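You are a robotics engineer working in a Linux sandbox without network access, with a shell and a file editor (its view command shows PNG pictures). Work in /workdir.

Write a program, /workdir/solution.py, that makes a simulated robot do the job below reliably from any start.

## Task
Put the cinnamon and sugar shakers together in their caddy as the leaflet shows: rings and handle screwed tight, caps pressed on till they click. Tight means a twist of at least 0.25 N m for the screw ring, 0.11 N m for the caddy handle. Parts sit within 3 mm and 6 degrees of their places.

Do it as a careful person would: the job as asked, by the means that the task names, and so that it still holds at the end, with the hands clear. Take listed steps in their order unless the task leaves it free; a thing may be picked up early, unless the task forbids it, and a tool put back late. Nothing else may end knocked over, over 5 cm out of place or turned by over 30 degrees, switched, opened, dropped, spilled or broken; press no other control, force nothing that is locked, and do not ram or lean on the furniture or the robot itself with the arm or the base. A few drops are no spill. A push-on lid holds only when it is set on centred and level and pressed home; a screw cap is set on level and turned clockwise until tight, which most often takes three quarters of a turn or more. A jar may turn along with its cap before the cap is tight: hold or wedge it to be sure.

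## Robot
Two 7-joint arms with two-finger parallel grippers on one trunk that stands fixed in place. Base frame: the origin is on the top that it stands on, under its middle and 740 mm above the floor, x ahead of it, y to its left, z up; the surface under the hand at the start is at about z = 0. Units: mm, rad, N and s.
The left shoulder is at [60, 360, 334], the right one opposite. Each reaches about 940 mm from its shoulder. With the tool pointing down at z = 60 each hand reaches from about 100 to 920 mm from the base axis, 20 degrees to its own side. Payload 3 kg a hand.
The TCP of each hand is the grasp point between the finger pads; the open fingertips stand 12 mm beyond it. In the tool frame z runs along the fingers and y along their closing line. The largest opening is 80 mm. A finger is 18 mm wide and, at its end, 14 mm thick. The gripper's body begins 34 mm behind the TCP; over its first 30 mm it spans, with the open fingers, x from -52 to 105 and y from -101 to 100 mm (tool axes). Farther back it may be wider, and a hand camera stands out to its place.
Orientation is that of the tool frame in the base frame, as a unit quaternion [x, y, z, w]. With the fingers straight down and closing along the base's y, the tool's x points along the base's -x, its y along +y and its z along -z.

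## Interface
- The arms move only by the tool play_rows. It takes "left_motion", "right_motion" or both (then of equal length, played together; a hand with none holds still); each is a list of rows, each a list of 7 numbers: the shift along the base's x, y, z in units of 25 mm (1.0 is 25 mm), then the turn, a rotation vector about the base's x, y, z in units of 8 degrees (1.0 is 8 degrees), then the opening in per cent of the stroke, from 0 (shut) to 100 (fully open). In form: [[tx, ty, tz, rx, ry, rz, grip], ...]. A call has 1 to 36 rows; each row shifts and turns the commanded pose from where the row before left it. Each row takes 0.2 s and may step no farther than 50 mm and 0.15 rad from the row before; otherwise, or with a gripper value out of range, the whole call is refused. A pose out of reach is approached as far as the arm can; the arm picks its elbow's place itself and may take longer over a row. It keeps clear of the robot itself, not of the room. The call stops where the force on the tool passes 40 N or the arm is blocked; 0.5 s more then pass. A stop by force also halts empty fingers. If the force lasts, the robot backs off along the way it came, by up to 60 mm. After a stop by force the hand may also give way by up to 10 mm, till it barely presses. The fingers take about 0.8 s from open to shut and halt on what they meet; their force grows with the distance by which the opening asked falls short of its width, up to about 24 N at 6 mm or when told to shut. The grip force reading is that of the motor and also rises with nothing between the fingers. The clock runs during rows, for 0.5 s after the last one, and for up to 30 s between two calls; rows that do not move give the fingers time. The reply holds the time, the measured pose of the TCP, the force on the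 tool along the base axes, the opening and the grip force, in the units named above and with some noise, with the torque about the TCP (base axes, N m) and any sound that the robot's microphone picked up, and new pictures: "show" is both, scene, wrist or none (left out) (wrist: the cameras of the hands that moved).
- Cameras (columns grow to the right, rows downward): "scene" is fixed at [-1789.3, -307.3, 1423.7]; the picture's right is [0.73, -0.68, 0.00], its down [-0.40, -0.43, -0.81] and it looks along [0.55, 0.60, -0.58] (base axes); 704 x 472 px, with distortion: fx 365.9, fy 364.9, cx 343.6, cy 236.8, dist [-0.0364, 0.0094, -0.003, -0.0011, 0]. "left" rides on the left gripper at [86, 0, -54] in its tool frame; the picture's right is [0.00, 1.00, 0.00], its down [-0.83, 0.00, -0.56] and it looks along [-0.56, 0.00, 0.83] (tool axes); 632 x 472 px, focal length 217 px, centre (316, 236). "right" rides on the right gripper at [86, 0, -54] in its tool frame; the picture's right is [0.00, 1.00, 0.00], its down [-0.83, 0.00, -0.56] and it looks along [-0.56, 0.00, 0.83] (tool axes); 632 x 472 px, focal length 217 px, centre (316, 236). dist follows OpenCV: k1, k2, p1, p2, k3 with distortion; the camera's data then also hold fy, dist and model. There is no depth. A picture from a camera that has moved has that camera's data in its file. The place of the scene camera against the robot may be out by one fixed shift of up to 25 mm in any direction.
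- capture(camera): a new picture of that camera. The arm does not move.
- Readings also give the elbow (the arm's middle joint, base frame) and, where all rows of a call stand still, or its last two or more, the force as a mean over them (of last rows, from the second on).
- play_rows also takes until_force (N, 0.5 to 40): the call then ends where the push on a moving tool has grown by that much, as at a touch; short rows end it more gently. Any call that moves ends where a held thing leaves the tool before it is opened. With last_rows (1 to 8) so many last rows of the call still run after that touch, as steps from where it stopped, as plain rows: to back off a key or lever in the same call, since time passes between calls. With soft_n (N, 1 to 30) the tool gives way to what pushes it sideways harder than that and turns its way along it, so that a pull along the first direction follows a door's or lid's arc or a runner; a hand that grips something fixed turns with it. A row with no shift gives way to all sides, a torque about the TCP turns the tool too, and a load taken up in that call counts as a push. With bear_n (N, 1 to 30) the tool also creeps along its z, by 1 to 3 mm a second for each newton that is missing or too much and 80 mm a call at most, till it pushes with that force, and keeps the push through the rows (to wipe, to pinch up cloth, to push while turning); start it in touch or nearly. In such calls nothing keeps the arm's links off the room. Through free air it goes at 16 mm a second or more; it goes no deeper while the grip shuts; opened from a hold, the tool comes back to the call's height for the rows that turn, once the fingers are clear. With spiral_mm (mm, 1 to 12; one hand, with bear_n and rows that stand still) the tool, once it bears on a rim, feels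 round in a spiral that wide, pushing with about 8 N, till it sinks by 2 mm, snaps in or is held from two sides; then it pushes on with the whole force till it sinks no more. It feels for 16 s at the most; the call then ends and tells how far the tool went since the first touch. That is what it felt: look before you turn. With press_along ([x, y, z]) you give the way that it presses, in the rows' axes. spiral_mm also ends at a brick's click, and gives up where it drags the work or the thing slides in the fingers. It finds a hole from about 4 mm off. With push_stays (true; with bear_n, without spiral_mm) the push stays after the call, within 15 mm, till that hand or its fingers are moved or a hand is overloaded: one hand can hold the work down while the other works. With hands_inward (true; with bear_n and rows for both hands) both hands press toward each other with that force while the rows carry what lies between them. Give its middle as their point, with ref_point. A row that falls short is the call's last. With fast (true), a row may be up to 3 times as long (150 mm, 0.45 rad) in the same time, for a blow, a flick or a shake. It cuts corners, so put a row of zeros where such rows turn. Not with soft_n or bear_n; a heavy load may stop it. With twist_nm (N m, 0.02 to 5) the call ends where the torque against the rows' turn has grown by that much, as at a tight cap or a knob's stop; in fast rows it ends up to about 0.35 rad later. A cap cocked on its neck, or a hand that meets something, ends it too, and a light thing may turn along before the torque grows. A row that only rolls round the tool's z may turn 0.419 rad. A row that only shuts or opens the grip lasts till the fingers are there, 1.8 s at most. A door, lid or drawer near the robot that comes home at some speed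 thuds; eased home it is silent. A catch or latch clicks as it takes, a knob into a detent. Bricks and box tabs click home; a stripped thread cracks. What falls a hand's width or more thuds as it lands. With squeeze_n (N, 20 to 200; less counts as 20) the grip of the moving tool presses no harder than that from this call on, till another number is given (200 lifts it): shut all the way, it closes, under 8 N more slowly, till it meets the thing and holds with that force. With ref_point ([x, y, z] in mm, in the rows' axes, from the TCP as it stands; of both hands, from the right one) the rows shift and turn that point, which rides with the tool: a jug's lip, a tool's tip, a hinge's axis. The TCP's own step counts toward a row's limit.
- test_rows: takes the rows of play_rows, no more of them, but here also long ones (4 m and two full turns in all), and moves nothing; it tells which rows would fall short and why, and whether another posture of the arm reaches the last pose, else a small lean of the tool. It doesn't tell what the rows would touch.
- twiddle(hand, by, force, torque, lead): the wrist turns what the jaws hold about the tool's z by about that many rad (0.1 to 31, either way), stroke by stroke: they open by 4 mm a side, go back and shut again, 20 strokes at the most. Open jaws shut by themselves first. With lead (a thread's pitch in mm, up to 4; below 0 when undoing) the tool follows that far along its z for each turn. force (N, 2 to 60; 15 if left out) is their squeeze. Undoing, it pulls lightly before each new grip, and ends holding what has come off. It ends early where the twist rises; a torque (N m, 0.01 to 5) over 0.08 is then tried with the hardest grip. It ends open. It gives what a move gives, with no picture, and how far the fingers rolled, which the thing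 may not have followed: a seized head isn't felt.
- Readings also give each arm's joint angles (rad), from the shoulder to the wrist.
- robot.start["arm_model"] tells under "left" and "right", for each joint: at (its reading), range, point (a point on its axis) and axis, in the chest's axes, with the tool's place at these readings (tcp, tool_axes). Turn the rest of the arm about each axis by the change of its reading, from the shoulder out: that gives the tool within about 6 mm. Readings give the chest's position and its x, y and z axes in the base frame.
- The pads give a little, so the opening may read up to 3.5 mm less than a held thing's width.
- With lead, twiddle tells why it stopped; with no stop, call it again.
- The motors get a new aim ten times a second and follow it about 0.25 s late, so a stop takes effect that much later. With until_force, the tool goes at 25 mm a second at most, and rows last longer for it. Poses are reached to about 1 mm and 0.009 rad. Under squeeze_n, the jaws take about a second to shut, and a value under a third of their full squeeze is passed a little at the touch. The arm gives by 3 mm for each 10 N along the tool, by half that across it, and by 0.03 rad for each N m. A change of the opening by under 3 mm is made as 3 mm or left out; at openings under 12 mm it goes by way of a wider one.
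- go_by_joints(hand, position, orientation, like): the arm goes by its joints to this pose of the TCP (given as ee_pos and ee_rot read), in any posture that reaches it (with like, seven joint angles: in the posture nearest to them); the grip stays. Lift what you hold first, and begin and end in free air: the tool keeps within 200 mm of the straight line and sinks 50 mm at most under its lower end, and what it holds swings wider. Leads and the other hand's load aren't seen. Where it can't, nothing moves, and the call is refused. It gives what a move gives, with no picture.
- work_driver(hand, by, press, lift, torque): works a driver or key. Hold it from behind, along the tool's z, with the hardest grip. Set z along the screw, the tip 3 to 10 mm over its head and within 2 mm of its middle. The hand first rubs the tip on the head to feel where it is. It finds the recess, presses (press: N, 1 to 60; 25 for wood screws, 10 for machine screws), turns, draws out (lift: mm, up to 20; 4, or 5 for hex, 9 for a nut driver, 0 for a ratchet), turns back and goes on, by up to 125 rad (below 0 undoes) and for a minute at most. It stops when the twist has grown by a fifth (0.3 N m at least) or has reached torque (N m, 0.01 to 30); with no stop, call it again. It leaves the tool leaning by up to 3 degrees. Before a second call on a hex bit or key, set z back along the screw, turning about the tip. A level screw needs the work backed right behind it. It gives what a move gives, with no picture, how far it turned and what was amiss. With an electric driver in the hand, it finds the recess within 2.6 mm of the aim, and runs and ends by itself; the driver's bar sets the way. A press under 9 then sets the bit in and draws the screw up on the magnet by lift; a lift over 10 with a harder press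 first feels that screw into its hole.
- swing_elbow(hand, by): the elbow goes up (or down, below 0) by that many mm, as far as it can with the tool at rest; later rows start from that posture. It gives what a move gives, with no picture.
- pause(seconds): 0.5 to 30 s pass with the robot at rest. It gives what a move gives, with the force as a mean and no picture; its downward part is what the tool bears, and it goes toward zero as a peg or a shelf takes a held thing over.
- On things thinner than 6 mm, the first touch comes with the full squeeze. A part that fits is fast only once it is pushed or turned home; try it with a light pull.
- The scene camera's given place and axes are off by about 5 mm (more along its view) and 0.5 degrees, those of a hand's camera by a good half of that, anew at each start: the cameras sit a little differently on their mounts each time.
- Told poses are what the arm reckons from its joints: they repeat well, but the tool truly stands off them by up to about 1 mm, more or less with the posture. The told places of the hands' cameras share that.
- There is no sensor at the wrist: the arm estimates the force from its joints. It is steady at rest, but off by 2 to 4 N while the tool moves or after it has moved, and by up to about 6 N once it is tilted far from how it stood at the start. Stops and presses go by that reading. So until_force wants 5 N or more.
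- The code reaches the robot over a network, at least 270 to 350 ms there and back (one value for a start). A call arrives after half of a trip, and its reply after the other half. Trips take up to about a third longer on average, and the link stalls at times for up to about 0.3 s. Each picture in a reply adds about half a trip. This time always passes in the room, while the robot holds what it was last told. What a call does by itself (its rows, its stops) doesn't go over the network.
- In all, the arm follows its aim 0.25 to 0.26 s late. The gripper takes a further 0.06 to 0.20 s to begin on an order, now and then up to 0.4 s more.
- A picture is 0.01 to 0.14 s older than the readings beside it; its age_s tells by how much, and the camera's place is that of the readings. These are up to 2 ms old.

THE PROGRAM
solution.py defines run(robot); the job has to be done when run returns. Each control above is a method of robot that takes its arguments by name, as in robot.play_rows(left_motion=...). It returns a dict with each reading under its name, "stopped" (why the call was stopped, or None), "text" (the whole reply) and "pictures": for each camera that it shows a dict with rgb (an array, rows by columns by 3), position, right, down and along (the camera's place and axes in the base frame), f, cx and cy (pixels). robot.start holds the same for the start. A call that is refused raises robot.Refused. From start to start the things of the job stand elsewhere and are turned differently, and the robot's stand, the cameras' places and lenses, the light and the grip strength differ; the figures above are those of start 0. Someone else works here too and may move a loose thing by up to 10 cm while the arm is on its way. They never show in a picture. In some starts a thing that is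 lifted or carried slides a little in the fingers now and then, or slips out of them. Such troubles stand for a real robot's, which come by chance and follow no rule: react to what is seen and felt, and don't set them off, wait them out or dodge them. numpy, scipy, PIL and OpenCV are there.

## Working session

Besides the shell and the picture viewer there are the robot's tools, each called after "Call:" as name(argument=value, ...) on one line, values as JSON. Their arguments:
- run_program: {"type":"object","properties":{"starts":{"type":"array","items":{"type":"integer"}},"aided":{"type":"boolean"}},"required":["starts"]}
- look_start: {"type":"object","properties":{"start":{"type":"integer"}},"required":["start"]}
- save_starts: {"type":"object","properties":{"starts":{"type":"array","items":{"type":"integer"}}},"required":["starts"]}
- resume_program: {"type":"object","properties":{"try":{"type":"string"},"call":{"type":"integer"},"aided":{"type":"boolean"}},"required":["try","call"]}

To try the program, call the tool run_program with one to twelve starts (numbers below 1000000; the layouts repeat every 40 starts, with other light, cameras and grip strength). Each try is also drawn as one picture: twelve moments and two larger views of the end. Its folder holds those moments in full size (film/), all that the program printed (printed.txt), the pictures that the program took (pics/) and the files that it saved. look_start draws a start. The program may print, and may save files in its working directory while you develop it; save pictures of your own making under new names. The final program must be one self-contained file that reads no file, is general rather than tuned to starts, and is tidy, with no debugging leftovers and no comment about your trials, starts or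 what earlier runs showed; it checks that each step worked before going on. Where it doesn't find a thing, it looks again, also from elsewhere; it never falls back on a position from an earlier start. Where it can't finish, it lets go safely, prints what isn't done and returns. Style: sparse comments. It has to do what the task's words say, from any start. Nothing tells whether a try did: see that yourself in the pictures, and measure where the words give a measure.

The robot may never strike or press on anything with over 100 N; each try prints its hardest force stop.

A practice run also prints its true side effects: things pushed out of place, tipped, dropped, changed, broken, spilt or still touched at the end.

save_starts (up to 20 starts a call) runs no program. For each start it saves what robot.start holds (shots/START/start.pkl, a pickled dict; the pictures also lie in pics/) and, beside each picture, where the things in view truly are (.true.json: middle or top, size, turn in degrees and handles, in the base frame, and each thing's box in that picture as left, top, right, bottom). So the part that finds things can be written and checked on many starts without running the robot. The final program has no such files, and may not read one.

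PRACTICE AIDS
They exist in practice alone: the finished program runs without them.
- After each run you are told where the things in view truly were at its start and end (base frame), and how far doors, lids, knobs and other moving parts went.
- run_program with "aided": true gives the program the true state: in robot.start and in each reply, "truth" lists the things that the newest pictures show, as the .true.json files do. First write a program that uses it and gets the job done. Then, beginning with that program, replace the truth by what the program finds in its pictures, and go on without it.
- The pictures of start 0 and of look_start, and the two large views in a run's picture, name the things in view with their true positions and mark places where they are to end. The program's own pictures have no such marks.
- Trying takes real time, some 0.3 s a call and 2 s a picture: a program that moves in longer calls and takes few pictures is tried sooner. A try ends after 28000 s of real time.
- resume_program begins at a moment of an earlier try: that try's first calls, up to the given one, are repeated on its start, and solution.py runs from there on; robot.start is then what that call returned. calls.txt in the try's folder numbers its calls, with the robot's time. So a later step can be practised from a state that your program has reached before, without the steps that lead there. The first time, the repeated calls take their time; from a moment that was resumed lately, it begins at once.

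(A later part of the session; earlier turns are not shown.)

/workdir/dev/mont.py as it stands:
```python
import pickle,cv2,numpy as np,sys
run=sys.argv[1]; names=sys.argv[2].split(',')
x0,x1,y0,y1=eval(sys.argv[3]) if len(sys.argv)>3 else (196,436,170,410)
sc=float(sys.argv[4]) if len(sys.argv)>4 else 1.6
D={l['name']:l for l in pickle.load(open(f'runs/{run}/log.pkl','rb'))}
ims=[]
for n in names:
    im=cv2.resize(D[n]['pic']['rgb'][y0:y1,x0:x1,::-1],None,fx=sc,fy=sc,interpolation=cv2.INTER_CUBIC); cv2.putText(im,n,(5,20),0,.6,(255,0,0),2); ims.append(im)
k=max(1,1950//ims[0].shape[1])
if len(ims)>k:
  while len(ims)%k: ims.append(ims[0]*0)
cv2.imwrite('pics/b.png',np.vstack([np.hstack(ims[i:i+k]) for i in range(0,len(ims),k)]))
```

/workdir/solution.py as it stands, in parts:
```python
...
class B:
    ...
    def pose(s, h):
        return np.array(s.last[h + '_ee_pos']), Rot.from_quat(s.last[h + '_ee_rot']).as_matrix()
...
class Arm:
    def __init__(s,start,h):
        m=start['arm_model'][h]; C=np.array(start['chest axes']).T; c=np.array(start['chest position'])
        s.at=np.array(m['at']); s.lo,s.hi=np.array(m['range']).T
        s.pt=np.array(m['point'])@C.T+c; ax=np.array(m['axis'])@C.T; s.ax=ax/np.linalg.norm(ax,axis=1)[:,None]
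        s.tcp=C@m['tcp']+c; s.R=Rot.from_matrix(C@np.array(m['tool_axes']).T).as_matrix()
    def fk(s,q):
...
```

Call:
run_program(starts=[4], aided=true)

```text
start 4: the program crashed; ended at 16 s after 10 calls; force stops 0; side effects: none; picture: runs/021_start4/film.png
truly, at the start (base frame, mm): shaker caddy middle [340.0, 49.0, 19.0], turned -6.0 degrees; cinnamon shaker middle [188.0, -172.0, 41.0], turned -20.0 degrees; gold sieve middle [370.0, -118.0, 12.0], turned -164.0 degrees; sugar shaker middle [104.0, 165.0, 41.0], turned 67.0 degrees; silver sieve middle [204.0, 96.0, 12.0], turned -48.0 degrees; screw ring middle [400.0, -224.0, 7.0], turned -164.0 degrees; brown cap middle [272.0, -207.0, 8.0], turned 159.0 degrees; screw ring middle [368.0, 389.0, 7.0], turned 180.0 degrees; white cap middle [148.0, 6.0, 8.0], turned -113.0 degrees; caddy handle middle [272.0, 174.0, 77.0], turned 90.0 degrees; leaflet middle [608.0, -87.0, 133.0], turned -88.0 degrees; handle holder middle [272.0, 174.0, 15.0], turned -90.0 degrees; candied cherry middle [373.0, -495.0, 14.0], turned 20.0 degrees; candied orange middle [374.0, -563.0, 12.0], turned -15.0 degrees; candied cherry middle [317.0, -498.0, 14.0], turned -1.0 degrees
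truly, at the end (base frame, mm): shaker caddy middle [340.0, 49.0, 19.0], turned -6.0 degrees; cinnamon shaker middle [188.0, -172.0, 41.0], turned -20.0 degrees; gold sieve middle [370.0, -118.0, 12.0], turned -164.0 degrees; sugar shaker middle [104.0, 165.0, 41.0], turned 67.0 degrees; silver sieve middle [204.0, 96.0, 12.0], turned -48.0 degrees; screw ring middle [400.0, -224.0, 7.0], turned -164.0 degrees; brown cap middle [272.0, -207.0, 8.0], turned 159.0 degrees; screw ring middle [368.0, 389.0, 7.0], turned 180.0 degrees; white cap middle [148.0, 6.0, 8.0], turned -113.0 degrees; caddy handle middle [272.0, 174.0, 77.0], turned 90.0 degrees; leaflet middle [608.0, -87.0, 133.0], turned -88.0 degrees; candied cherry middle [373.0, -495.0, 14.0], turned 20.0 degrees; candied cherry middle [317.0, -498.0, 14.0], turned -1.0 degrees; candied orange middle [261.0, -497.0, 12.0], turned 18.0 degrees
Traceback (most recent call last):
  File "solution.py", line 84, in run
    gj(h,[330,200,330],down(rad(30),rad(60))); b.snap(h,'side2')
    ~~^^^^^^^^^^^^^^^^^^^^^^^^^^^^^^^^^^^^^^^
  File "solution.py", line 75, in gj
    b.last=robot.go_by_joints(hand=h,position=list(map(float,p)),orientation=list(Rot.from_matrix(R).as_quat()),like=list(q[0]))
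           ~~~~~~~~~~~~~~~~~~^^^^^^^^^^^^^^^^^^^^^^^^^^^^^^^^^^^^^^^^^^^^^^^^^^^^^^^^^^^^^^^^^^^^^^^^^^^^^^^^^^^^^^^^^^^^^^^^^^^
Refused: it found no way there; nothing moved
```

```bash
cd /workdir && sed -i "/side2/d" dev/e11.py && cat dev/lib0.py dev/kin0.py dev/e11.py > solution.py
```

```text
(no output)
```

Call:
run_program(starts=[4], aided=true)

```text
start 4: the program ran to its end; ended at 37 s after 21 calls; force stops 0; side effects: none; picture: runs/022_start4/film.png
truly, at the start (base frame, mm): shaker caddy middle [340.0, 49.0, 19.0], turned -6.0 degrees; cinnamon shaker middle [188.0, -172.0, 41.0], turned -20.0 degrees; gold sieve middle [370.0, -118.0, 12.0], turned -164.0 degrees; sugar shaker middle [104.0, 165.0, 41.0], turned 67.0 degrees; silver sieve middle [204.0, 96.0, 12.0], turned -48.0 degrees; screw ring middle [400.0, -224.0, 7.0], turned -164.0 degrees; brown cap middle [272.0, -207.0, 8.0], turned 159.0 degrees; screw ring middle [368.0, 389.0, 7.0], turned 180.0 degrees; white cap middle [148.0, 6.0, 8.0], turned -113.0 degrees; caddy handle middle [272.0, 174.0, 77.0], turned 90.0 degrees; leaflet middle [608.0, -87.0, 133.0], turned -88.0 degrees; handle holder middle [272.0, 174.0, 15.0], turned -90.0 degrees; candied cherry middle [373.0, -495.0, 14.0], turned 20.0 degrees; candied orange middle [374.0, -563.0, 12.0], turned -15.0 degrees; candied cherry middle [317.0, -498.0, 14.0], turned -1.0 degrees
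truly, at the end (base frame, mm): shaker caddy middle [410.0, 10.0, 19.0], turned 44.0 degrees; cinnamon shaker middle [188.0, -172.0, 41.0], turned -20.0 degrees; gold sieve middle [370.0, -118.0, 12.0], turned -164.0 degrees; sugar shaker middle [104.0, 165.0, 41.0], turned 67.0 degrees; silver sieve middle [204.0, 96.0, 12.0], turned -48.0 degrees; screw ring middle [400.0, -224.0, 7.0], turned -164.0 degrees; brown cap middle [272.0, -207.0, 8.0], turned 159.0 degrees; screw ring middle [368.0, 389.0, 7.0], turned 180.0 degrees; white cap middle [148.0, 6.0, 8.0], turned -113.0 degrees; caddy handle middle [272.0, 174.0, 77.0], turned 90.0 degrees; leaflet middle [608.0, -87.0, 133.0], turned -88.0 degrees; handle holder middle [272.0, 174.0, 15.0], turned -90.0 degrees
None [339.7  48.4  24.5]
35.7
stopped in row 1 (right hand): the force on the tool changed by as much as was asked; the commanded pose now lies on the row's line, as far along as the tool got [409.6   9.8  24.1]
```

```bash
cd /workdir && python3 dev/mont.py 022_start4 front,side,grip "(0,632,0,420)" 1.0
```

```text
(no output)
```

View /workdir/pics/b.png

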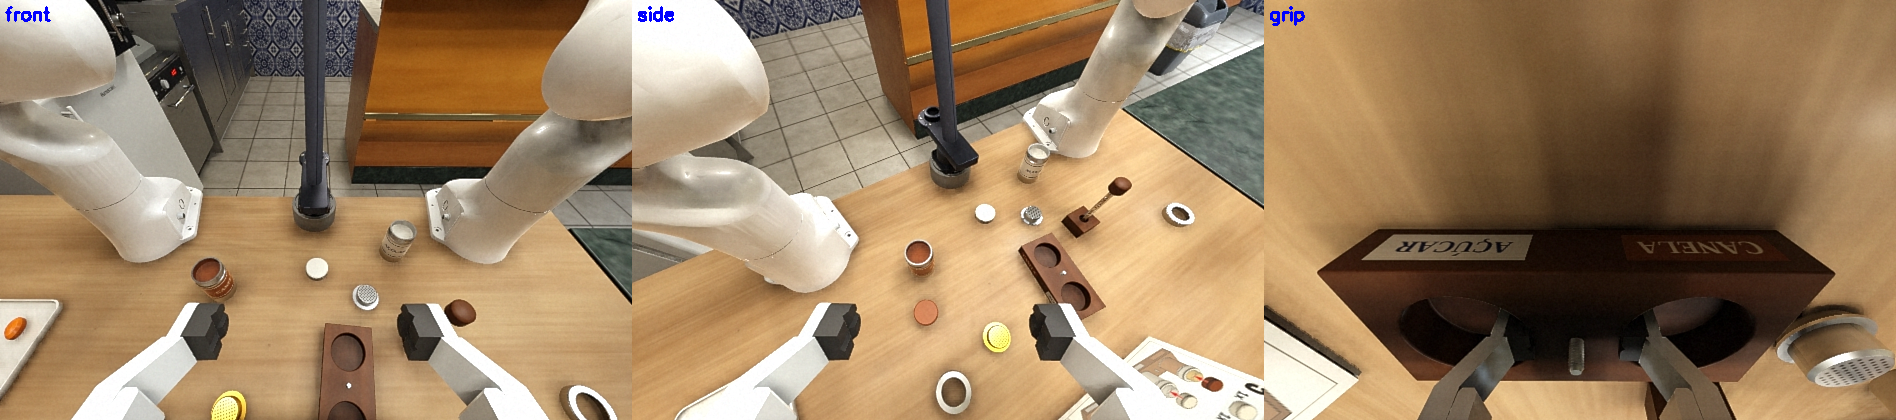

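```bash
cd /workdir && python3 - <<'E'
import pickle,cv2,numpy as np
D={l['name']:l for l in pickle.load(open('runs/022_start4/log.pkl','rb'))}
S={l['name']:l for l in pickle.load(open('runs/020_start16/log.pkl','rb'))}
def proj(p,P):
    v=np.array(P,float)-p['position']; z=v@p['along']
    return np.c_[v@p['right']/z*p['f']+p['cx'],v@p['down']/z*p['f']+p['cy']]
def box(im,p,lo,hi,c,k):
    C=np.array([[x,y,z] for x in(lo[0],hi[0]) for y in(lo[1],hi[1]) for z in(lo[2],hi[2])]); U=(proj(p,C)+.5)*k
    for i in range(8):
        for j in range(i):
            if bin(i^j).count('1')==1: cv2.line(im,tuple(U[i].astype(int)),tuple(U[j].astype(int)),c,1)
def cyl(im,p,c,r,zs,col,k):
    a=np.linspace(0,6.3,50)
    for z in zs: cv2.polylines(im,[((proj(p,np.c_[c[0]+r*np.cos(a),c[1]+r*np.sin(a),a*0+z])+.5)*k).astype(int)],0,col,1)
ims=[]
for p in (D['front']['pic'],D['side']['pic'],S['230_-120']['pic'],S['230_-350']['pic']):
    k=1.5; im=cv2.resize(p['rgb'][:330,:,::-1],None,fx=k,fy=k,interpolation=cv2.INTER_CUBIC)
    cyl(im,p,(0,0),48,(0,50),(0,255,0),k)
    box(im,p,(-60,-25,100),(90,25,135),(0,0,255),k); box(im,p,(15,-14,135),(45,14,330),(0,255,255),k)
    for s in(1,-1):
        cyl(im,p,(60,360*s),75,(0,),(255,0,0),k); cyl(im,p,(60,360*s),57,(140,),(255,0,0),k); box(im,p,(-90,360*s-95,0),(70,360*s+95,20),(255,0,255),k)
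    ims.append(im)
cv2.imwrite('pics/b.png',np.vstack([np.hstack(ims[:2]),np.hstack(ims[2:])]))
E
```

```text
(no output)
```

View /workdir/pics/b.png

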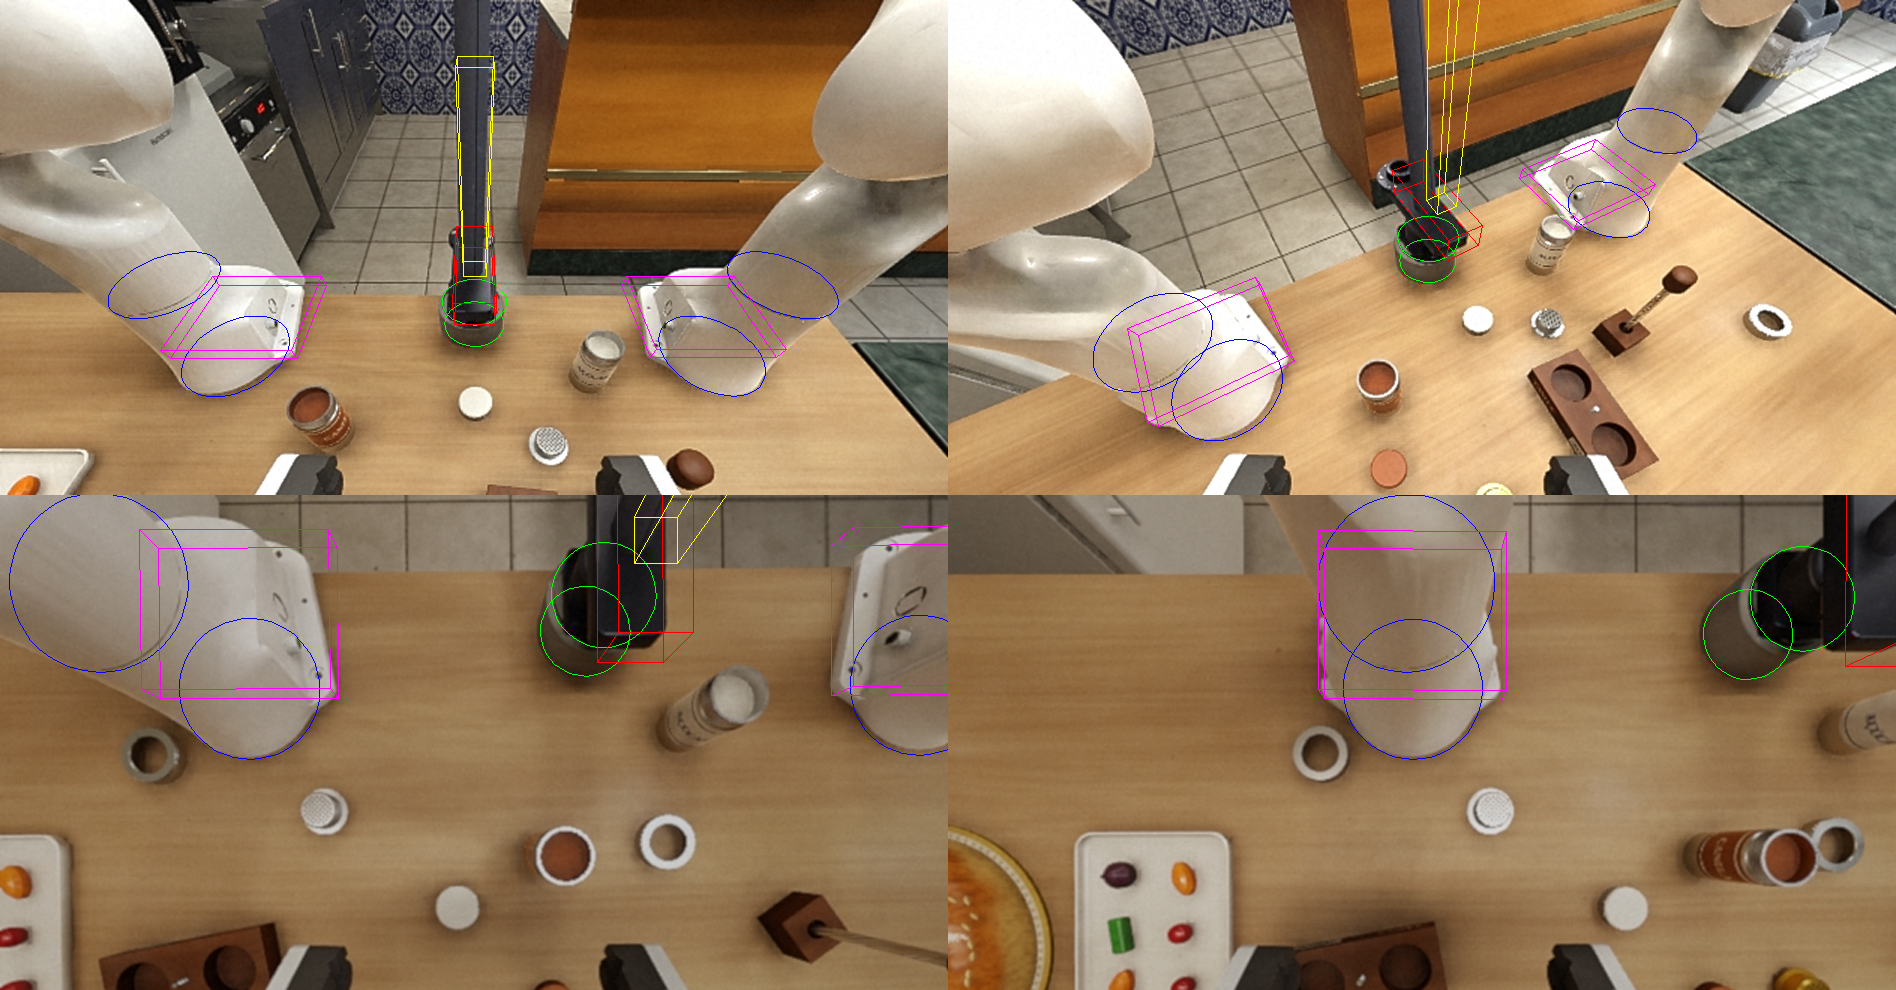

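```bash
cd /workdir && python3 - <<'E'
import pickle,json,numpy as np
zs=set();lf=[]
for s in range(40):
    for c in('scene','left','right'):
        for t in json.load(open(f'shots/{s}/pics/000_{c}.true.json'))['things']:
            zs.add((t['name'],tuple(t['foot_top_z']),tuple(t['size'])))
for z in sorted(zs): 
    if not z[0].startswith('candied'): print(z)
d=pickle.load(open('shots/0/start.pkl','rb'))
for h in('left','right'):
    m=d['arm_model'][h]
    print(h,m['at'],m['range'][6]); print(np.array(m['point']).round(0).tolist()); print(np.array(m['axis']).round(2).tolist(), m['tcp'])
print([k for k in d])
print(sorted({tuple(np.round(pickle.load(open(f'shots/{s}/start.pkl','rb'))['chest position'],0)) for s in range(40)}))
E
cat runs/022_start4/calls.txt | cut -c1-150 | head -30
```

```text
('brown cap', (0.0, 16.0), (44.0, 44.0, 16.0))
('caddy handle', (5.0, 148.0), (28.0, 28.0, 143.0))
('cinnamon shaker', (0.0, 82.0), (50.0, 50.0, 82.0))
('fruit dish', (0.0, 12.0), (160.0, 210.0, 12.0))
('gold sieve', (0.0, 23.0), (48.0, 48.0, 23.0))
('handle holder', (0.0, 30.0), (50.0, 50.0, 30.0))
('leaflet', (0.0, 265.0), (420.0, 193.0, 265.0))
('screw ring', (0.0, 15.0), (56.0, 56.0, 15.0))
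('shaker caddy', (0.0, 38.0), (164.0, 76.0, 38.0))
('silver sieve', (0.0, 23.0), (48.0, 48.0, 23.0))
('sugar shaker', (0.0, 82.0), (50.0, 50.0, 82.0))
('white cap', (0.0, 16.0), (44.0, 44.0, 16.0))
left [0.26494, -0.0925, 0.12723, 2.1876, 0.01344, 1.04598, 0.38502] [-3.64774, 2.07694]
[[60.0, 360.0, 0.0], [60.0, 360.0, 0.0], [32.0, 368.0, 315.0], [108.0, 336.0, 322.0], [454.0, 195.0, 201.0], [454.0, 195.0, 201.0], [535.0, 162.0, 94.0]]
[[0.0, 0.0, -1.0], [0.26, 0.97, 0.0], [0.09, -0.02, -1.0], [0.38, 0.92, 0.01], [-0.8, 0.32, 0.5], [0.38, 0.93, 0.0], [0.0, -0.0, 1.0]] [535.2, 162.0, -5.9]
right [0.00279, -0.25412, -0.00436, 2.32303, -0.00105, 1.07355, -0.00087] [-3.64774, 2.07694]
[[60.0, -360.0, 0.0], [60.0, -360.0, 0.0], [-20.0, -360.0, 306.0], [60.0, -360.0, 327.0], [437.0, -361.0, 216.0], [437.0, -361.0, 216.0], [525.0, -361.0, 109.0]]
[[0.0, 0.0, 1.0], [-0.0, 1.0, 0.0], [-0.25, -0.0, 0.97], [0.0, 1.0, 0.0], [0.88, -0.0, -0.48], [0.0, 1.0, 0.0], [-0.0, 0.0, -1.0]] [524.9, -360.8, 8.6]
['stopped', 'text', 'time', 'left_ee_pos', 'left_ee_rot', 'left_wrist_force', 'left_ft_torque', 'left_opening', 'left_gripper_force', 'left_joint angles', 'left_elbow', 'right_ee_pos', 'right_ee_rot', 'right_wrist_force', 'right_ft_torque', 'right_opening', 'right_gripper_force', 'right_joint angles', 'right_elbow', 'chest position', 'chest axes', 'pictures', 'arm_model']
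[(np.float64(-0.0), np.float64(-0.0), np.float64(334.0))]
1 1.3 s play_rows
2 2.7 s play_rows
3 5.3 s go_by_joints
4 7.2 s go_by_joints
5 10.4 s go_by_joints
6 12.8 s go_by_joints
7 13.2 s capture
8 16.0 s go_by_joints
9 16.4 s capture
10 19.8 s go_by_joints
11 21.9 s play_rows
12 24.6 s play_rows
13 26.7 s play_rows
14 27.1 s capture
15 28.4 s play_rows
16 30.7 s play_rows
17 31.0 s capture
18 33.9 s play_rows
19 35.1 s play_rows
20 36.7 s play_rows
21 37.0 s capture
```

```bash
mkdir -p /workdir/src && cd /workdir && cat > src/a_base.py <<'E'
"""Assemble the cinnamon and sugar shakers in their caddy, using two arms and their wrist cameras.

Lengths are in mm and angles in rad. A pose is [x, y, z, yaw, tilt]: the jaws always close along
a level line, and a positive tilt swings the fingers from straight down toward the camera's side.
"""
from dataclasses import dataclass
from functools import lru_cache

import cv2
import numpy as np
from scipy.optimize import least_squares
from scipy.spatial.transform import Rotation

rad = np.radians
norm = np.linalg.norm
UP = np.array([0., 0., 1.])


class Trouble(Exception):
    """A step did not work out."""


def spin(axis, angle):
    return Rotation.from_rotvec(np.multiply.outer(angle, axis)).as_matrix()


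def axes(pose):
    return spin(UP, pose[..., 3]) @ spin((0., 1., 0.), pose[..., 4]) @ np.diag([-1., 1., -1.])


def moved(pose, shift=(0, 0, 0), yaw=0.):
    out = np.array(pose, float)
    out[..., :3] += shift
    out[..., 3] += yaw
    return out


def heading(angle):
    return np.stack([np.cos(angle), np.sin(angle), np.zeros_like(angle)], -1)


def wrap(angle):
    return (angle + np.pi) % (2 * np.pi) - np.pi


def circle(radius, z, count=16):
    return radius * heading(np.arange(count) * 2 * np.pi / count) + z * UP


# ---------------------------------------------------------------- the things

@dataclass(frozen=True)
class Kind:
    stack: tuple = ()   # solid discs (radius, from z, to z) above its foot
    rims: tuple = ()    # sharp circles (radius, z)
    grip: float = 0     # height at which it is held
    width: float = 0    # opening of the jaws on it
    seat: float = 0     # height of its foot once it is set in its place


JAR = Kind(((25, 0, 82),), ((24, 82), (21, 82)), grip=60, width=50, seat=8)
SIEVE = Kind(((21, 0, 6), (24, 6, 8), (18, 8, 23)), ((18, 23), (24, 8)), grip=21, width=36, seat=84)
RING = Kind(((28, 0, 15),), ((28, 15), (19, 15)), grip=14.5, width=56, seat=83)
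CAP = Kind(((22, 0, 16),), ((22, 16),), grip=14.5, width=44, seat=96)
HANDLE = Kind(((6, 0, 115), (14, 115, 143)), (), grip=131, width=28, seat=30)
HOLDER = Kind()
CADDY = Kind(grip=24, width=37)
BLOCKS = {HOLDER: (25, 25, 30), CADDY: (82, 38, 26)}
WELL_OFFSET, WELL_RADIUS, STUD_TOP = 45., 26.5, 38.


@dataclass(eq=False)
class Thing:
    name: str
    kind: Kind
    pos: np.ndarray
    yaw: float = 0.
    on: "Thing" = None

    def prisms(self):
        """Rows of x, y, yaw, half length, half width, rounding, top, taper."""
        x, y, z = self.pos
        rows = [(x, y, 0, 0, 0, r, z + top, 0) for r, _, top in self.kind.stack]
        if self.kind in BLOCKS:
            length, width, top = BLOCKS[self.kind]
            rows.append((x, y, self.yaw, length, width, 0, top, 0))
        if self.kind is CADDY:
            rows.append((x, y, 0, 0, 0, 3, STUD_TOP, 0))
        return rows

    def outline(self):
        """Points on its skin, from its foot, in the base's axes."""
        if self.kind is CADDY:
            grid = np.mgrid[-82:82:13j, -38:38:7j, 0:26:2j].reshape(3, -1).T
            return grid @ spin(UP, self.yaw).T
        return np.vstack([circle(r, z, 12) for r, *levels in self.kind.stack for z in levels])

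    def rests_on(self, other):
        return self.on is not None and (self.on is other or self.on.rests_on(other))


def prism_gap(points, prisms):
    gap = np.full(points.shape[:-1], np.inf, np.float32)
    px, py, pz = np.moveaxis(points.astype(np.float32), -1, 0)
    for x, y, yaw, length, width, rounding, top, taper in np.float32(prisms):
        cos, sin = np.cos(yaw), np.sin(yaw)
        u = np.abs((px - x) * cos + (py - y) * sin) - length + taper * np.minimum(pz, top)
        v = np.abs((py - y) * cos - (px - x) * sin) - width
        side = np.hypot(np.maximum(u, 0), np.maximum(v, 0)) + np.minimum(np.maximum(u, v), 0) - rounding
        above = pz - top
        gap = np.minimum(gap, np.hypot(np.maximum(side, 0), np.maximum(above, 0))
                         + np.minimum(np.maximum(side, above), 0))
    return gap


class Room:
    """What the hands have to keep clear of."""
    CORNER, SHAPE, CELL = np.array([-60., -800.]), (240, 600), 3.
    CLUTTER_TOP = 36

    def __init__(self):
        self.things = {}
        self.fixed = [(0, 0, 0, 0, 0, 50, 100, 0), (5, 0, 0, 75, 26, 0, 130, 0),
                      (-5, 0, 0, 0, 0, 24, 900, 0), (790, 0, 0, 100, 2000, 0, 2000, 0)]
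        for y in (-360, 360):
            self.fixed += [(60, y, 0, 0, 0, 74, 50, 0), (60, y, 0, 0, 0, 62, 390, 0),
                           (-10, y, 0, 80, 95, 0, 70, 0)]
        self.leaflets = []
        self.clutter = np.full(self.SHAPE, 1e3)

    def add_leaflet(self, foot, yaw):
        x, y, _ = foot + 137 * heading(yaw)
        self.leaflets.append((x, y, yaw, 139, 212, 0, 267, .51))

    def gap(self, points, skip=()):
        """Distance of each point from the nearest obstacle, the table aside."""
        prisms = [row for t in self.things.values() if t not in skip for row in t.prisms()]
        cell = np.clip(((points[..., :2] - self.CORNER) / self.CELL + .5).astype(int), 0, np.array(self.SHAPE) - 1)
        clutter = np.hypot(self.clutter[cell[..., 0], cell[..., 1]], np.maximum(points[..., 2] - self.CLUTTER_TOP, 0))
        return np.minimum(prism_gap(points, self.fixed + self.leaflets + prisms), clutter)


# ---------------------------------------------------------------- the robot's shape

HAND_BOXES = np.array([
    [[-21, -103, -60], [21, 103, -34]], [[-32, -103, -112], [32, 103, -60]],
    [[-55, -17, -82], [-20, 17, -43]], [[75, -15, -80], [109, 15, -47]],
    [[25, -15, -100], [80, 15, -68]], [[-30, -95, -160], [30, 95, -112]]], float)


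def finger_points(opening):
    z = np.array([12, 4, -4, -12, -20, -28.])
    outer = np.interp(z, [-25, 0, 12], [30, 16, 14])
    one = np.vstack([np.c_[x + 0 * z, opening / 2 + share * outer, z] for x in (-9, 9) for share in (0, .5, 1)])
    return np.stack([one, one * [1, -1, 1]])


@lru_cache
def hand_points(opening):
    skin = [finger_points(opening).reshape(-1, 3)]
    for low, high in HAND_BOXES:
        ticks = [np.linspace(a, b, int(np.ceil((b - a) / 19)) + 1) for a, b in zip(low, high)]
        grid = np.stack(np.meshgrid(*ticks), -1).reshape(-1, 3)
        skin.append(grid[((grid == low) | (grid == high)).any(1)])
    return np.vstack(skin)


def placed(points, poses):
    """Points of the tool's frame, in the base's, for each pose."""
    return points @ np.swapaxes(axes(poses), -1, -2) + poses[..., None, :3]


def ball_gap(points, centres, radii):
    return (norm(points[..., :, None, :] - centres[..., None, :, :], axis=-1) - radii).min(-1)


class Arm:
    RADII = np.array([75, 65, 65, 65, 72, 62, 60, 58, 58, 58, 58, 56, 52.])
    UPPER, LOWER = slice(0, 4), slice(4, None)

    def __init__(self, start, side):
        model = start["arm_model"][side]
        chest, origin = np.array(start["chest axes"]).T, np.array(start["chest position"])
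        self.at = np.array(model["at"])
        self.low, self.high = np.array(model["range"]).T
        self.points = np.array(model["point"]) @ chest.T + origin
        self.joints = np.array(model["axis"]) @ chest.T
        self.joints /= norm(self.joints, axis=1, keepdims=True)
        self.tcp = chest @ model["tcp"] + origin
        self.tool = Rotation.from_matrix(chest @ np.array(model["tool_axes"]).T).as_matrix()
        self.base = self.points[0] * [1, 1, 0]
        self.sense = np.sign(self.joints[0, 2])

    def bearing(self, point):
        return np.arctan2(point[..., 1] - self.base[1], point[..., 0] - self.base[0])

    def forward(self, q):
        rot, shift = np.tile(np.eye(3), (len(q), 1, 1)), np.zeros((len(q), 3))
        points, joints = [], []
        for i in range(7):
            points.append(rot @ self.points[i] + shift)
            joints.append(rot @ self.joints[i])
            rot = rot @ spin(self.joints[i], q[:, i] - self.at[i])
            shift = points[-1] - rot @ self.points[i]
        return rot @ self.tcp + shift, rot @ self.tool, np.stack(points, 1), np.stack(joints, 1)

    def solve(self, poses, q=None, steps=45):
        """Joint angles for the poses, and which of them are reached well inside the joints' ranges."""
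        want = axes(poses)
        if q is None:
            bearing = self.bearing(poses[:, :3] - 150 * want[:, :, 2])
            q = np.tile([0, 0, 0, 2.1, 0, 1.1, 0.], (len(poses), 1))
            q[:, 0], q[:, 6] = self.sense * bearing, self.sense * (bearing - poses[:, 3])
        middle, half = (self.low + self.high) / 2, (self.high - self.low) / 2
        for step in range(steps):
            tcp, tool, points, joints = self.forward(q)
            error = np.c_[(poses[:, :3] - tcp) / 400, Rotation.from_matrix(want @ tool.swapaxes(1, 2)).as_rotvec()]
            jac_t = np.concatenate([np.cross(joints, tcp[:, None] - points) / 400, joints], 2)
            jac = jac_t.swapaxes(1, 2)
            ease = (-.25 * ((q - middle) / half) ** 7 * (step < steps - 8))[..., None]
            change = (jac_t @ np.linalg.solve(jac @ jac_t + 1e-3 * np.eye(6), error[..., None] - jac @ ease)
                      + ease)[..., 0]
            q = np.clip(q + change / np.maximum(1, np.abs(change).max(1, keepdims=True) / .4), self.low, self.high)
        inside = np.minimum(q - self.low, self.high - q) > [.15, .1, .15, .05, .15, .15, .3]
        return q, (norm(error, axis=1) < .004) & inside.all(1) & (q[:, 3] > .65)

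    def balls(self, q):
        """Centres of the spheres that wrap the links."""
        _, tool, points, joints = self.forward(q)
        shoulder, upper, elbow, wrist, last = (points[:, i] for i in (1, 2, 3, 5, 6))
        centres = [shoulder + (upper - shoulder) * k for k in (0, .3, .6, .9)]
        centres += [elbow + (wrist - elbow) * k for k in (0, .25, .5, .75)]
        centres += [wrist + 60 * joints[:, 5], wrist - 60 * joints[:, 5], wrist, last, last + 60 * tool[:, :, 2]]
        return np.stack(centres, 1)
E
cat > src/c_hand.py <<'E'


# ---------------------------------------------------------------- moving a hand

class Hand:
    """One arm and its gripper. Rows are relative, so the commanded pose is kept track of here."""

    def __init__(self, robot, side, readings):
        self.robot, self.side, self.readings = robot, side, readings
        self.arm = Arm(readings, side)
        self.eye = Eye()
        self.grip = 80.
        self.load = None
        self.pose = np.zeros(5)
        self.settle(1)
        self.pose[3] = self.arm.bearing(self.pose) - self.arm.sense * self.q[6]
        self.settle(1)

    def read(self, what):
        return np.array(self.readings[f"{self.side}_{what}"], float)

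    @property
    def q(self):
        return self.read("joint angles")

    @property
    def tcp(self):
        return self.read("ee_pos")

    @property
    def tool(self):
        return Rotation.from_quat(self.read("ee_rot")).as_matrix()

    def settle(self, share):
        """Draw the commanded pose toward the measured one."""
        if share == 1:
            self.aim = self.tool
        else:
            off = Rotation.from_matrix(self.tool @ self.aim.T).as_rotvec()
            self.aim = Rotation.from_rotvec(share * off).as_matrix() @ self.aim
        across = self.aim[:, 1]
        yaw = self.pose[3] + wrap(np.arctan2(-across[0], across[1]) - self.pose[3])
        tilt = np.arctan2(-self.aim[:, 2] @ heading(yaw), -self.aim[2, 2])
        self.pose = np.r_[self.pose[:3] + share * (self.tcp - self.pose[:3]), yaw, tilt]

    def path(self, goals, step=40., turn=.14):
        """Poses a row apart, through the goals."""
        poses = [self.pose]
        for goal in goals:
            change = goal - poses[-1]
            count = int(max(1, np.ceil(norm(change[:3]) / step), np.ceil(norm(change[3:]) / turn)))
            poses += list(np.linspace(poses[-1], goal, count + 1)[1:])
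        return np.array(poses[1:])

    def rows(self, poses):
        shifts = np.diff(np.vstack([self.pose[:3], poses[:, :3]]), axis=0)
        tools = np.concatenate([self.aim[None], axes(poses)])
        turns = Rotation.from_matrix(tools[1:] @ tools[:-1].swapaxes(1, 2)).as_rotvec()
        return np.c_[shifts / 25, turns / rad(8), np.full(len(poses), self.grip / .8)].tolist()

    def play(self, rows, **options):
        reply = self.robot.play_rows(**{f"{self.side}_motion": rows}, **options)
        self.readings.update(reply)
        return reply

    def move(self, *goals, step=40., turn=.12, free=True, **options):
        """Go through the goals; returns why the robot stopped short, or None."""
        poses = self.path(goals, step, turn)
        for part in np.array_split(poses, -(-len(poses) // 36)):
            stopped = self.play(self.rows(part), **options)["stopped"]
            if stopped:
                self.pose = part[norm((part - np.r_[self.tcp, 0, 0])[:, :3], axis=1).argmin()].copy()
                self.settle(1)
                return stopped
            self.pose, self.aim = part[-1].copy(), axes(part[-1])
            if free:
                self.settle(.3 if norm(self.tcp - self.pose[:3]) < 2.5 else 1)
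        return None

    def travel(self, *goals, **options):
        """A move through free air, which must arrive."""
        stopped = self.move(*goals, **options)
        if stopped or norm(self.tcp - goals[-1][:3]) > 15:
            raise Trouble(f"the {self.side} hand did not arrive: {stopped or 'out of reach'}")

    def can_follow(self, *goals):
        poses = self.path(goals, step=120., turn=.6)
        reply = self.robot.test_rows(**{f"{self.side}_motion": self.rows(poses)})
        return "fall short" not in reply["text"]

    def jump(self, pose, q):
        """Go by the joints, between two places in free air."""
        try:
            reply = self.robot.go_by_joints(hand=self.side, position=pose[:3].tolist(), like=q.tolist(),
                                            orientation=Rotation.from_matrix(axes(pose)).as_quat().tolist())
        except self.robot.Refused:
            return False
        self.readings.update(reply)
        self.pose = pose.copy()
        self.settle(1)
        return not reply["stopped"]

    def jaws(self, opening):
        self.grip = float(np.clip(opening, 0, 80))
        self.play([[0] * 6 + [self.grip / .8]])
        return float(self.read("opening"))

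    def look(self):
        reply = self.robot.capture(camera=self.side)
        self.readings.update(reply)
        return View(reply["pictures"][self.side], self)
E
cat > dev/e12.py <<'E'
import pickle
class Eye: pass
class View:
    def __init__(s,pic,hand): s.pic=pic
def run(robot):
    rd=dict(robot.start); H={s:Hand(robot,s,rd) for s in('left','right')}; log=[]; seen={}
    def snap(h,name):
        v=h.look(); log.append(dict(name=name,hand=h.side,pic=v.pic,pose=(h.tcp,h.tool),opening=float(h.read('opening')),truth=rd['truth']))
        for t in rd['truth']: seen[t['name'],tuple(t['centre'])]=t
    def jump(h,p):
        p=np.array(p,float); q,ok=h.arm.solve(p[None])
        if not h.jump(p,q[0]): print('no jump',h.side,p,ok)
    def park(h):
        sg=-h.arm.sense; jump(h,[300,sg*720,380,sg*rad(55),0])
    for h in H.values(): h.travel(np.r_[h.pose[:2],380,h.pose[3:]])
    for h in H.values(): park(h)
    for s,ys in(('right',(-350,-120)),('left',(110,340,570))):
        h=H[s]
        for i,y in enumerate(ys):
            for x,t in((390,24),(230,34))[::1-2*(i%2)]:
                p=np.array([0,0,0,0,rad(t)]); p[:3]=np.array([x,y,350.])-axes(p)@[86,0,-54]
                if x==390 and i==0: jump(h,moved(p,(0,0,70)))
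                h.travel(p,step=48); snap(h,f'{x}_{y}')
        h.travel(moved(h.pose,(0,0,70))); park(h)
    C=np.mean([t['centre'] for t in seen.values() if any(k in t['name'] for k in('shaker','sieve','ring','cap','handle'))],0)
    for s,h in H.items():
        sg=-h.arm.sense; p=np.array([330,sg*min(sg*C[1]+60,60),200,0,0]); b=h.arm.bearing(p)
        for i,d in enumerate((1.5,0,-1.5,-3.0)):
            p[3]=b+sg*d
            if i==0: jump(h,moved(p,(0,0,130)))
            h.travel(p,turn=.145); snap(h,f'cal{s}{i}')
        h.travel(moved(h.pose,(0,0,130))); park(h)
    pickle.dump(log,open('log.pkl','wb'))
E
cat src/a_base.py src/c_hand.py dev/e12.py > solution.py
```

```text
(no output)
```

Call:
run_program(starts=[0,1], aided=true)

```text
start 0: the program ran to its end; ended at 90 s after 52 calls; force stops 0; side effects: none; picture: runs/023_start0/film.png
truly, at the start (base frame, mm): shaker caddy middle [160.0, -85.0, 19.0], turned 173.0 degrees; cinnamon shaker middle [208.0, 18.0, 41.0], turned 31.0 degrees; gold sieve middle [390.0, 230.0, 12.0], turned -134.0 degrees; sugar shaker middle [239.0, 212.0, 41.0], turned 22.0 degrees; silver sieve middle [239.0, -251.0, 12.0], turned 9.0 degrees; screw ring middle [385.0, -143.0, 7.0], turned 73.0 degrees; brown cap middle [303.0, -9.0, 8.0], turned -49.0 degrees; screw ring middle [304.0, 104.0, 7.0], turned 163.0 degrees; white cap middle [297.0, -95.0, 8.0], turned 135.0 degrees; caddy handle middle [269.0, 357.0, 77.0], turned 76.0 degrees; leaflet middle [574.0, -21.0, 133.0], turned -95.0 degrees; candied cherry middle [373.0, -495.0, 14.0], turned 20.0 degrees; candied orange middle [374.0, -563.0, 12.0], turned -15.0 degrees; fruit dish middle [317.0, -530.0, 6.0], turned -90.0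 degrees; candied pumpkin strip middle [319.0, -562.0, 11.0], turned 9.0 degrees; candied orange middle [261.0, -497.0, 12.0], turned 18.0 degrees
truly, at the end (base frame, mm): shaker caddy middle [160.0, -85.0, 19.0], turned 173.0 degrees; cinnamon shaker middle [208.0, 18.0, 41.0], turned 31.0 degrees; gold sieve middle [390.0, 230.0, 12.0], turned -134.0 degrees; sugar shaker middle [239.0, 212.0, 41.0], turned 22.0 degrees; silver sieve middle [239.0, -251.0, 12.0], turned 9.0 degrees; screw ring middle [385.0, -143.0, 7.0], turned 73.0 degrees; brown cap middle [303.0, -9.0, 8.0], turned -49.0 degrees; screw ring middle [304.0, 104.0, 7.0], turned 163.0 degrees; white cap middle [297.0, -95.0, 8.0], turned 135.0 degrees; caddy handle middle [269.0, 357.0, 77.0], turned 76.0 degrees; candied fig middle [257.0, -561.0, 18.0], turned -15.0 degrees; candied pumpkin strip middle [319.0, -562.0, 11.0], turned 9.0 degrees; candied orange middle [374.0, -563.0, 12.0], turned -15.0 degrees; fruit dish middle [317.0, -530.0, 6.0], turned -90.0 degrees; candied cherry middle [317.0, -498.0, 14.0], turned -1.0 degrees; candied orange middle [261.0, -497.0, 12.0], turned 18.0 degrees

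start 1: the program ran to its end; ended at 91 s after 52 calls; force stops 0; side effects: none; picture: runs/023_start1/film.png
truly, at the start (base frame, mm): shaker caddy middle [301.0, 145.0, 19.0], turned 58.0 degrees; cinnamon shaker middle [209.0, -211.0, 41.0], turned -100.0 degrees; gold sieve middle [388.0, 297.0, 12.0], turned 92.0 degrees; sugar shaker middle [468.0, 292.0, 41.0], turned 44.0 degrees; silver sieve middle [138.0, -108.0, 12.0], turned 134.0 degrees; screw ring middle [269.0, -19.0, 7.0], turned -41.0 degrees; screw ring middle [168.0, 195.0, 7.0], turned -46.0 degrees; white cap middle [377.0, 374.0, 8.0], turned -12.0 degrees; caddy handle middle [246.0, 306.0, 77.0], turned 59.0 degrees; leaflet middle [510.0, 24.0, 133.0], turned -85.0 degrees; handle holder middle [246.0, 306.0, 15.0], turned -121.0 degrees
truly, at the end (base frame, mm): shaker caddy middle [301.0, 145.0, 19.0], turned 58.0 degrees; cinnamon shaker middle [209.0, -211.0, 41.0], turned -100.0 degrees; gold sieve middle [388.0, 297.0, 12.0], turned 92.0 degrees; sugar shaker middle [468.0, 292.0, 41.0], turned 44.0 degrees; silver sieve middle [138.0, -108.0, 12.0], turned 134.0 degrees; screw ring middle [269.0, -19.0, 7.0], turned -41.0 degrees; brown cap middle [99.0, 39.0, 8.0], turned -166.0 degrees; screw ring middle [168.0, 195.0, 7.0], turned -46.0 degrees; white cap middle [377.0, 374.0, 8.0], turned -12.0 degrees; caddy handle middle [246.0, 306.0, 77.0], turned 59.0 degrees; fruit dish middle [317.0, -930.0, 6.0], turned -90.0 degrees; leaflet middle [623.0, -680.0, 133.0], turned -90.0 degrees; candied orange middle [319.0, -964.0, 12.0], turned 21.0 degrees; candied fig middle [257.0, -461.0, 18.0], turned -15.0 degrees
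```

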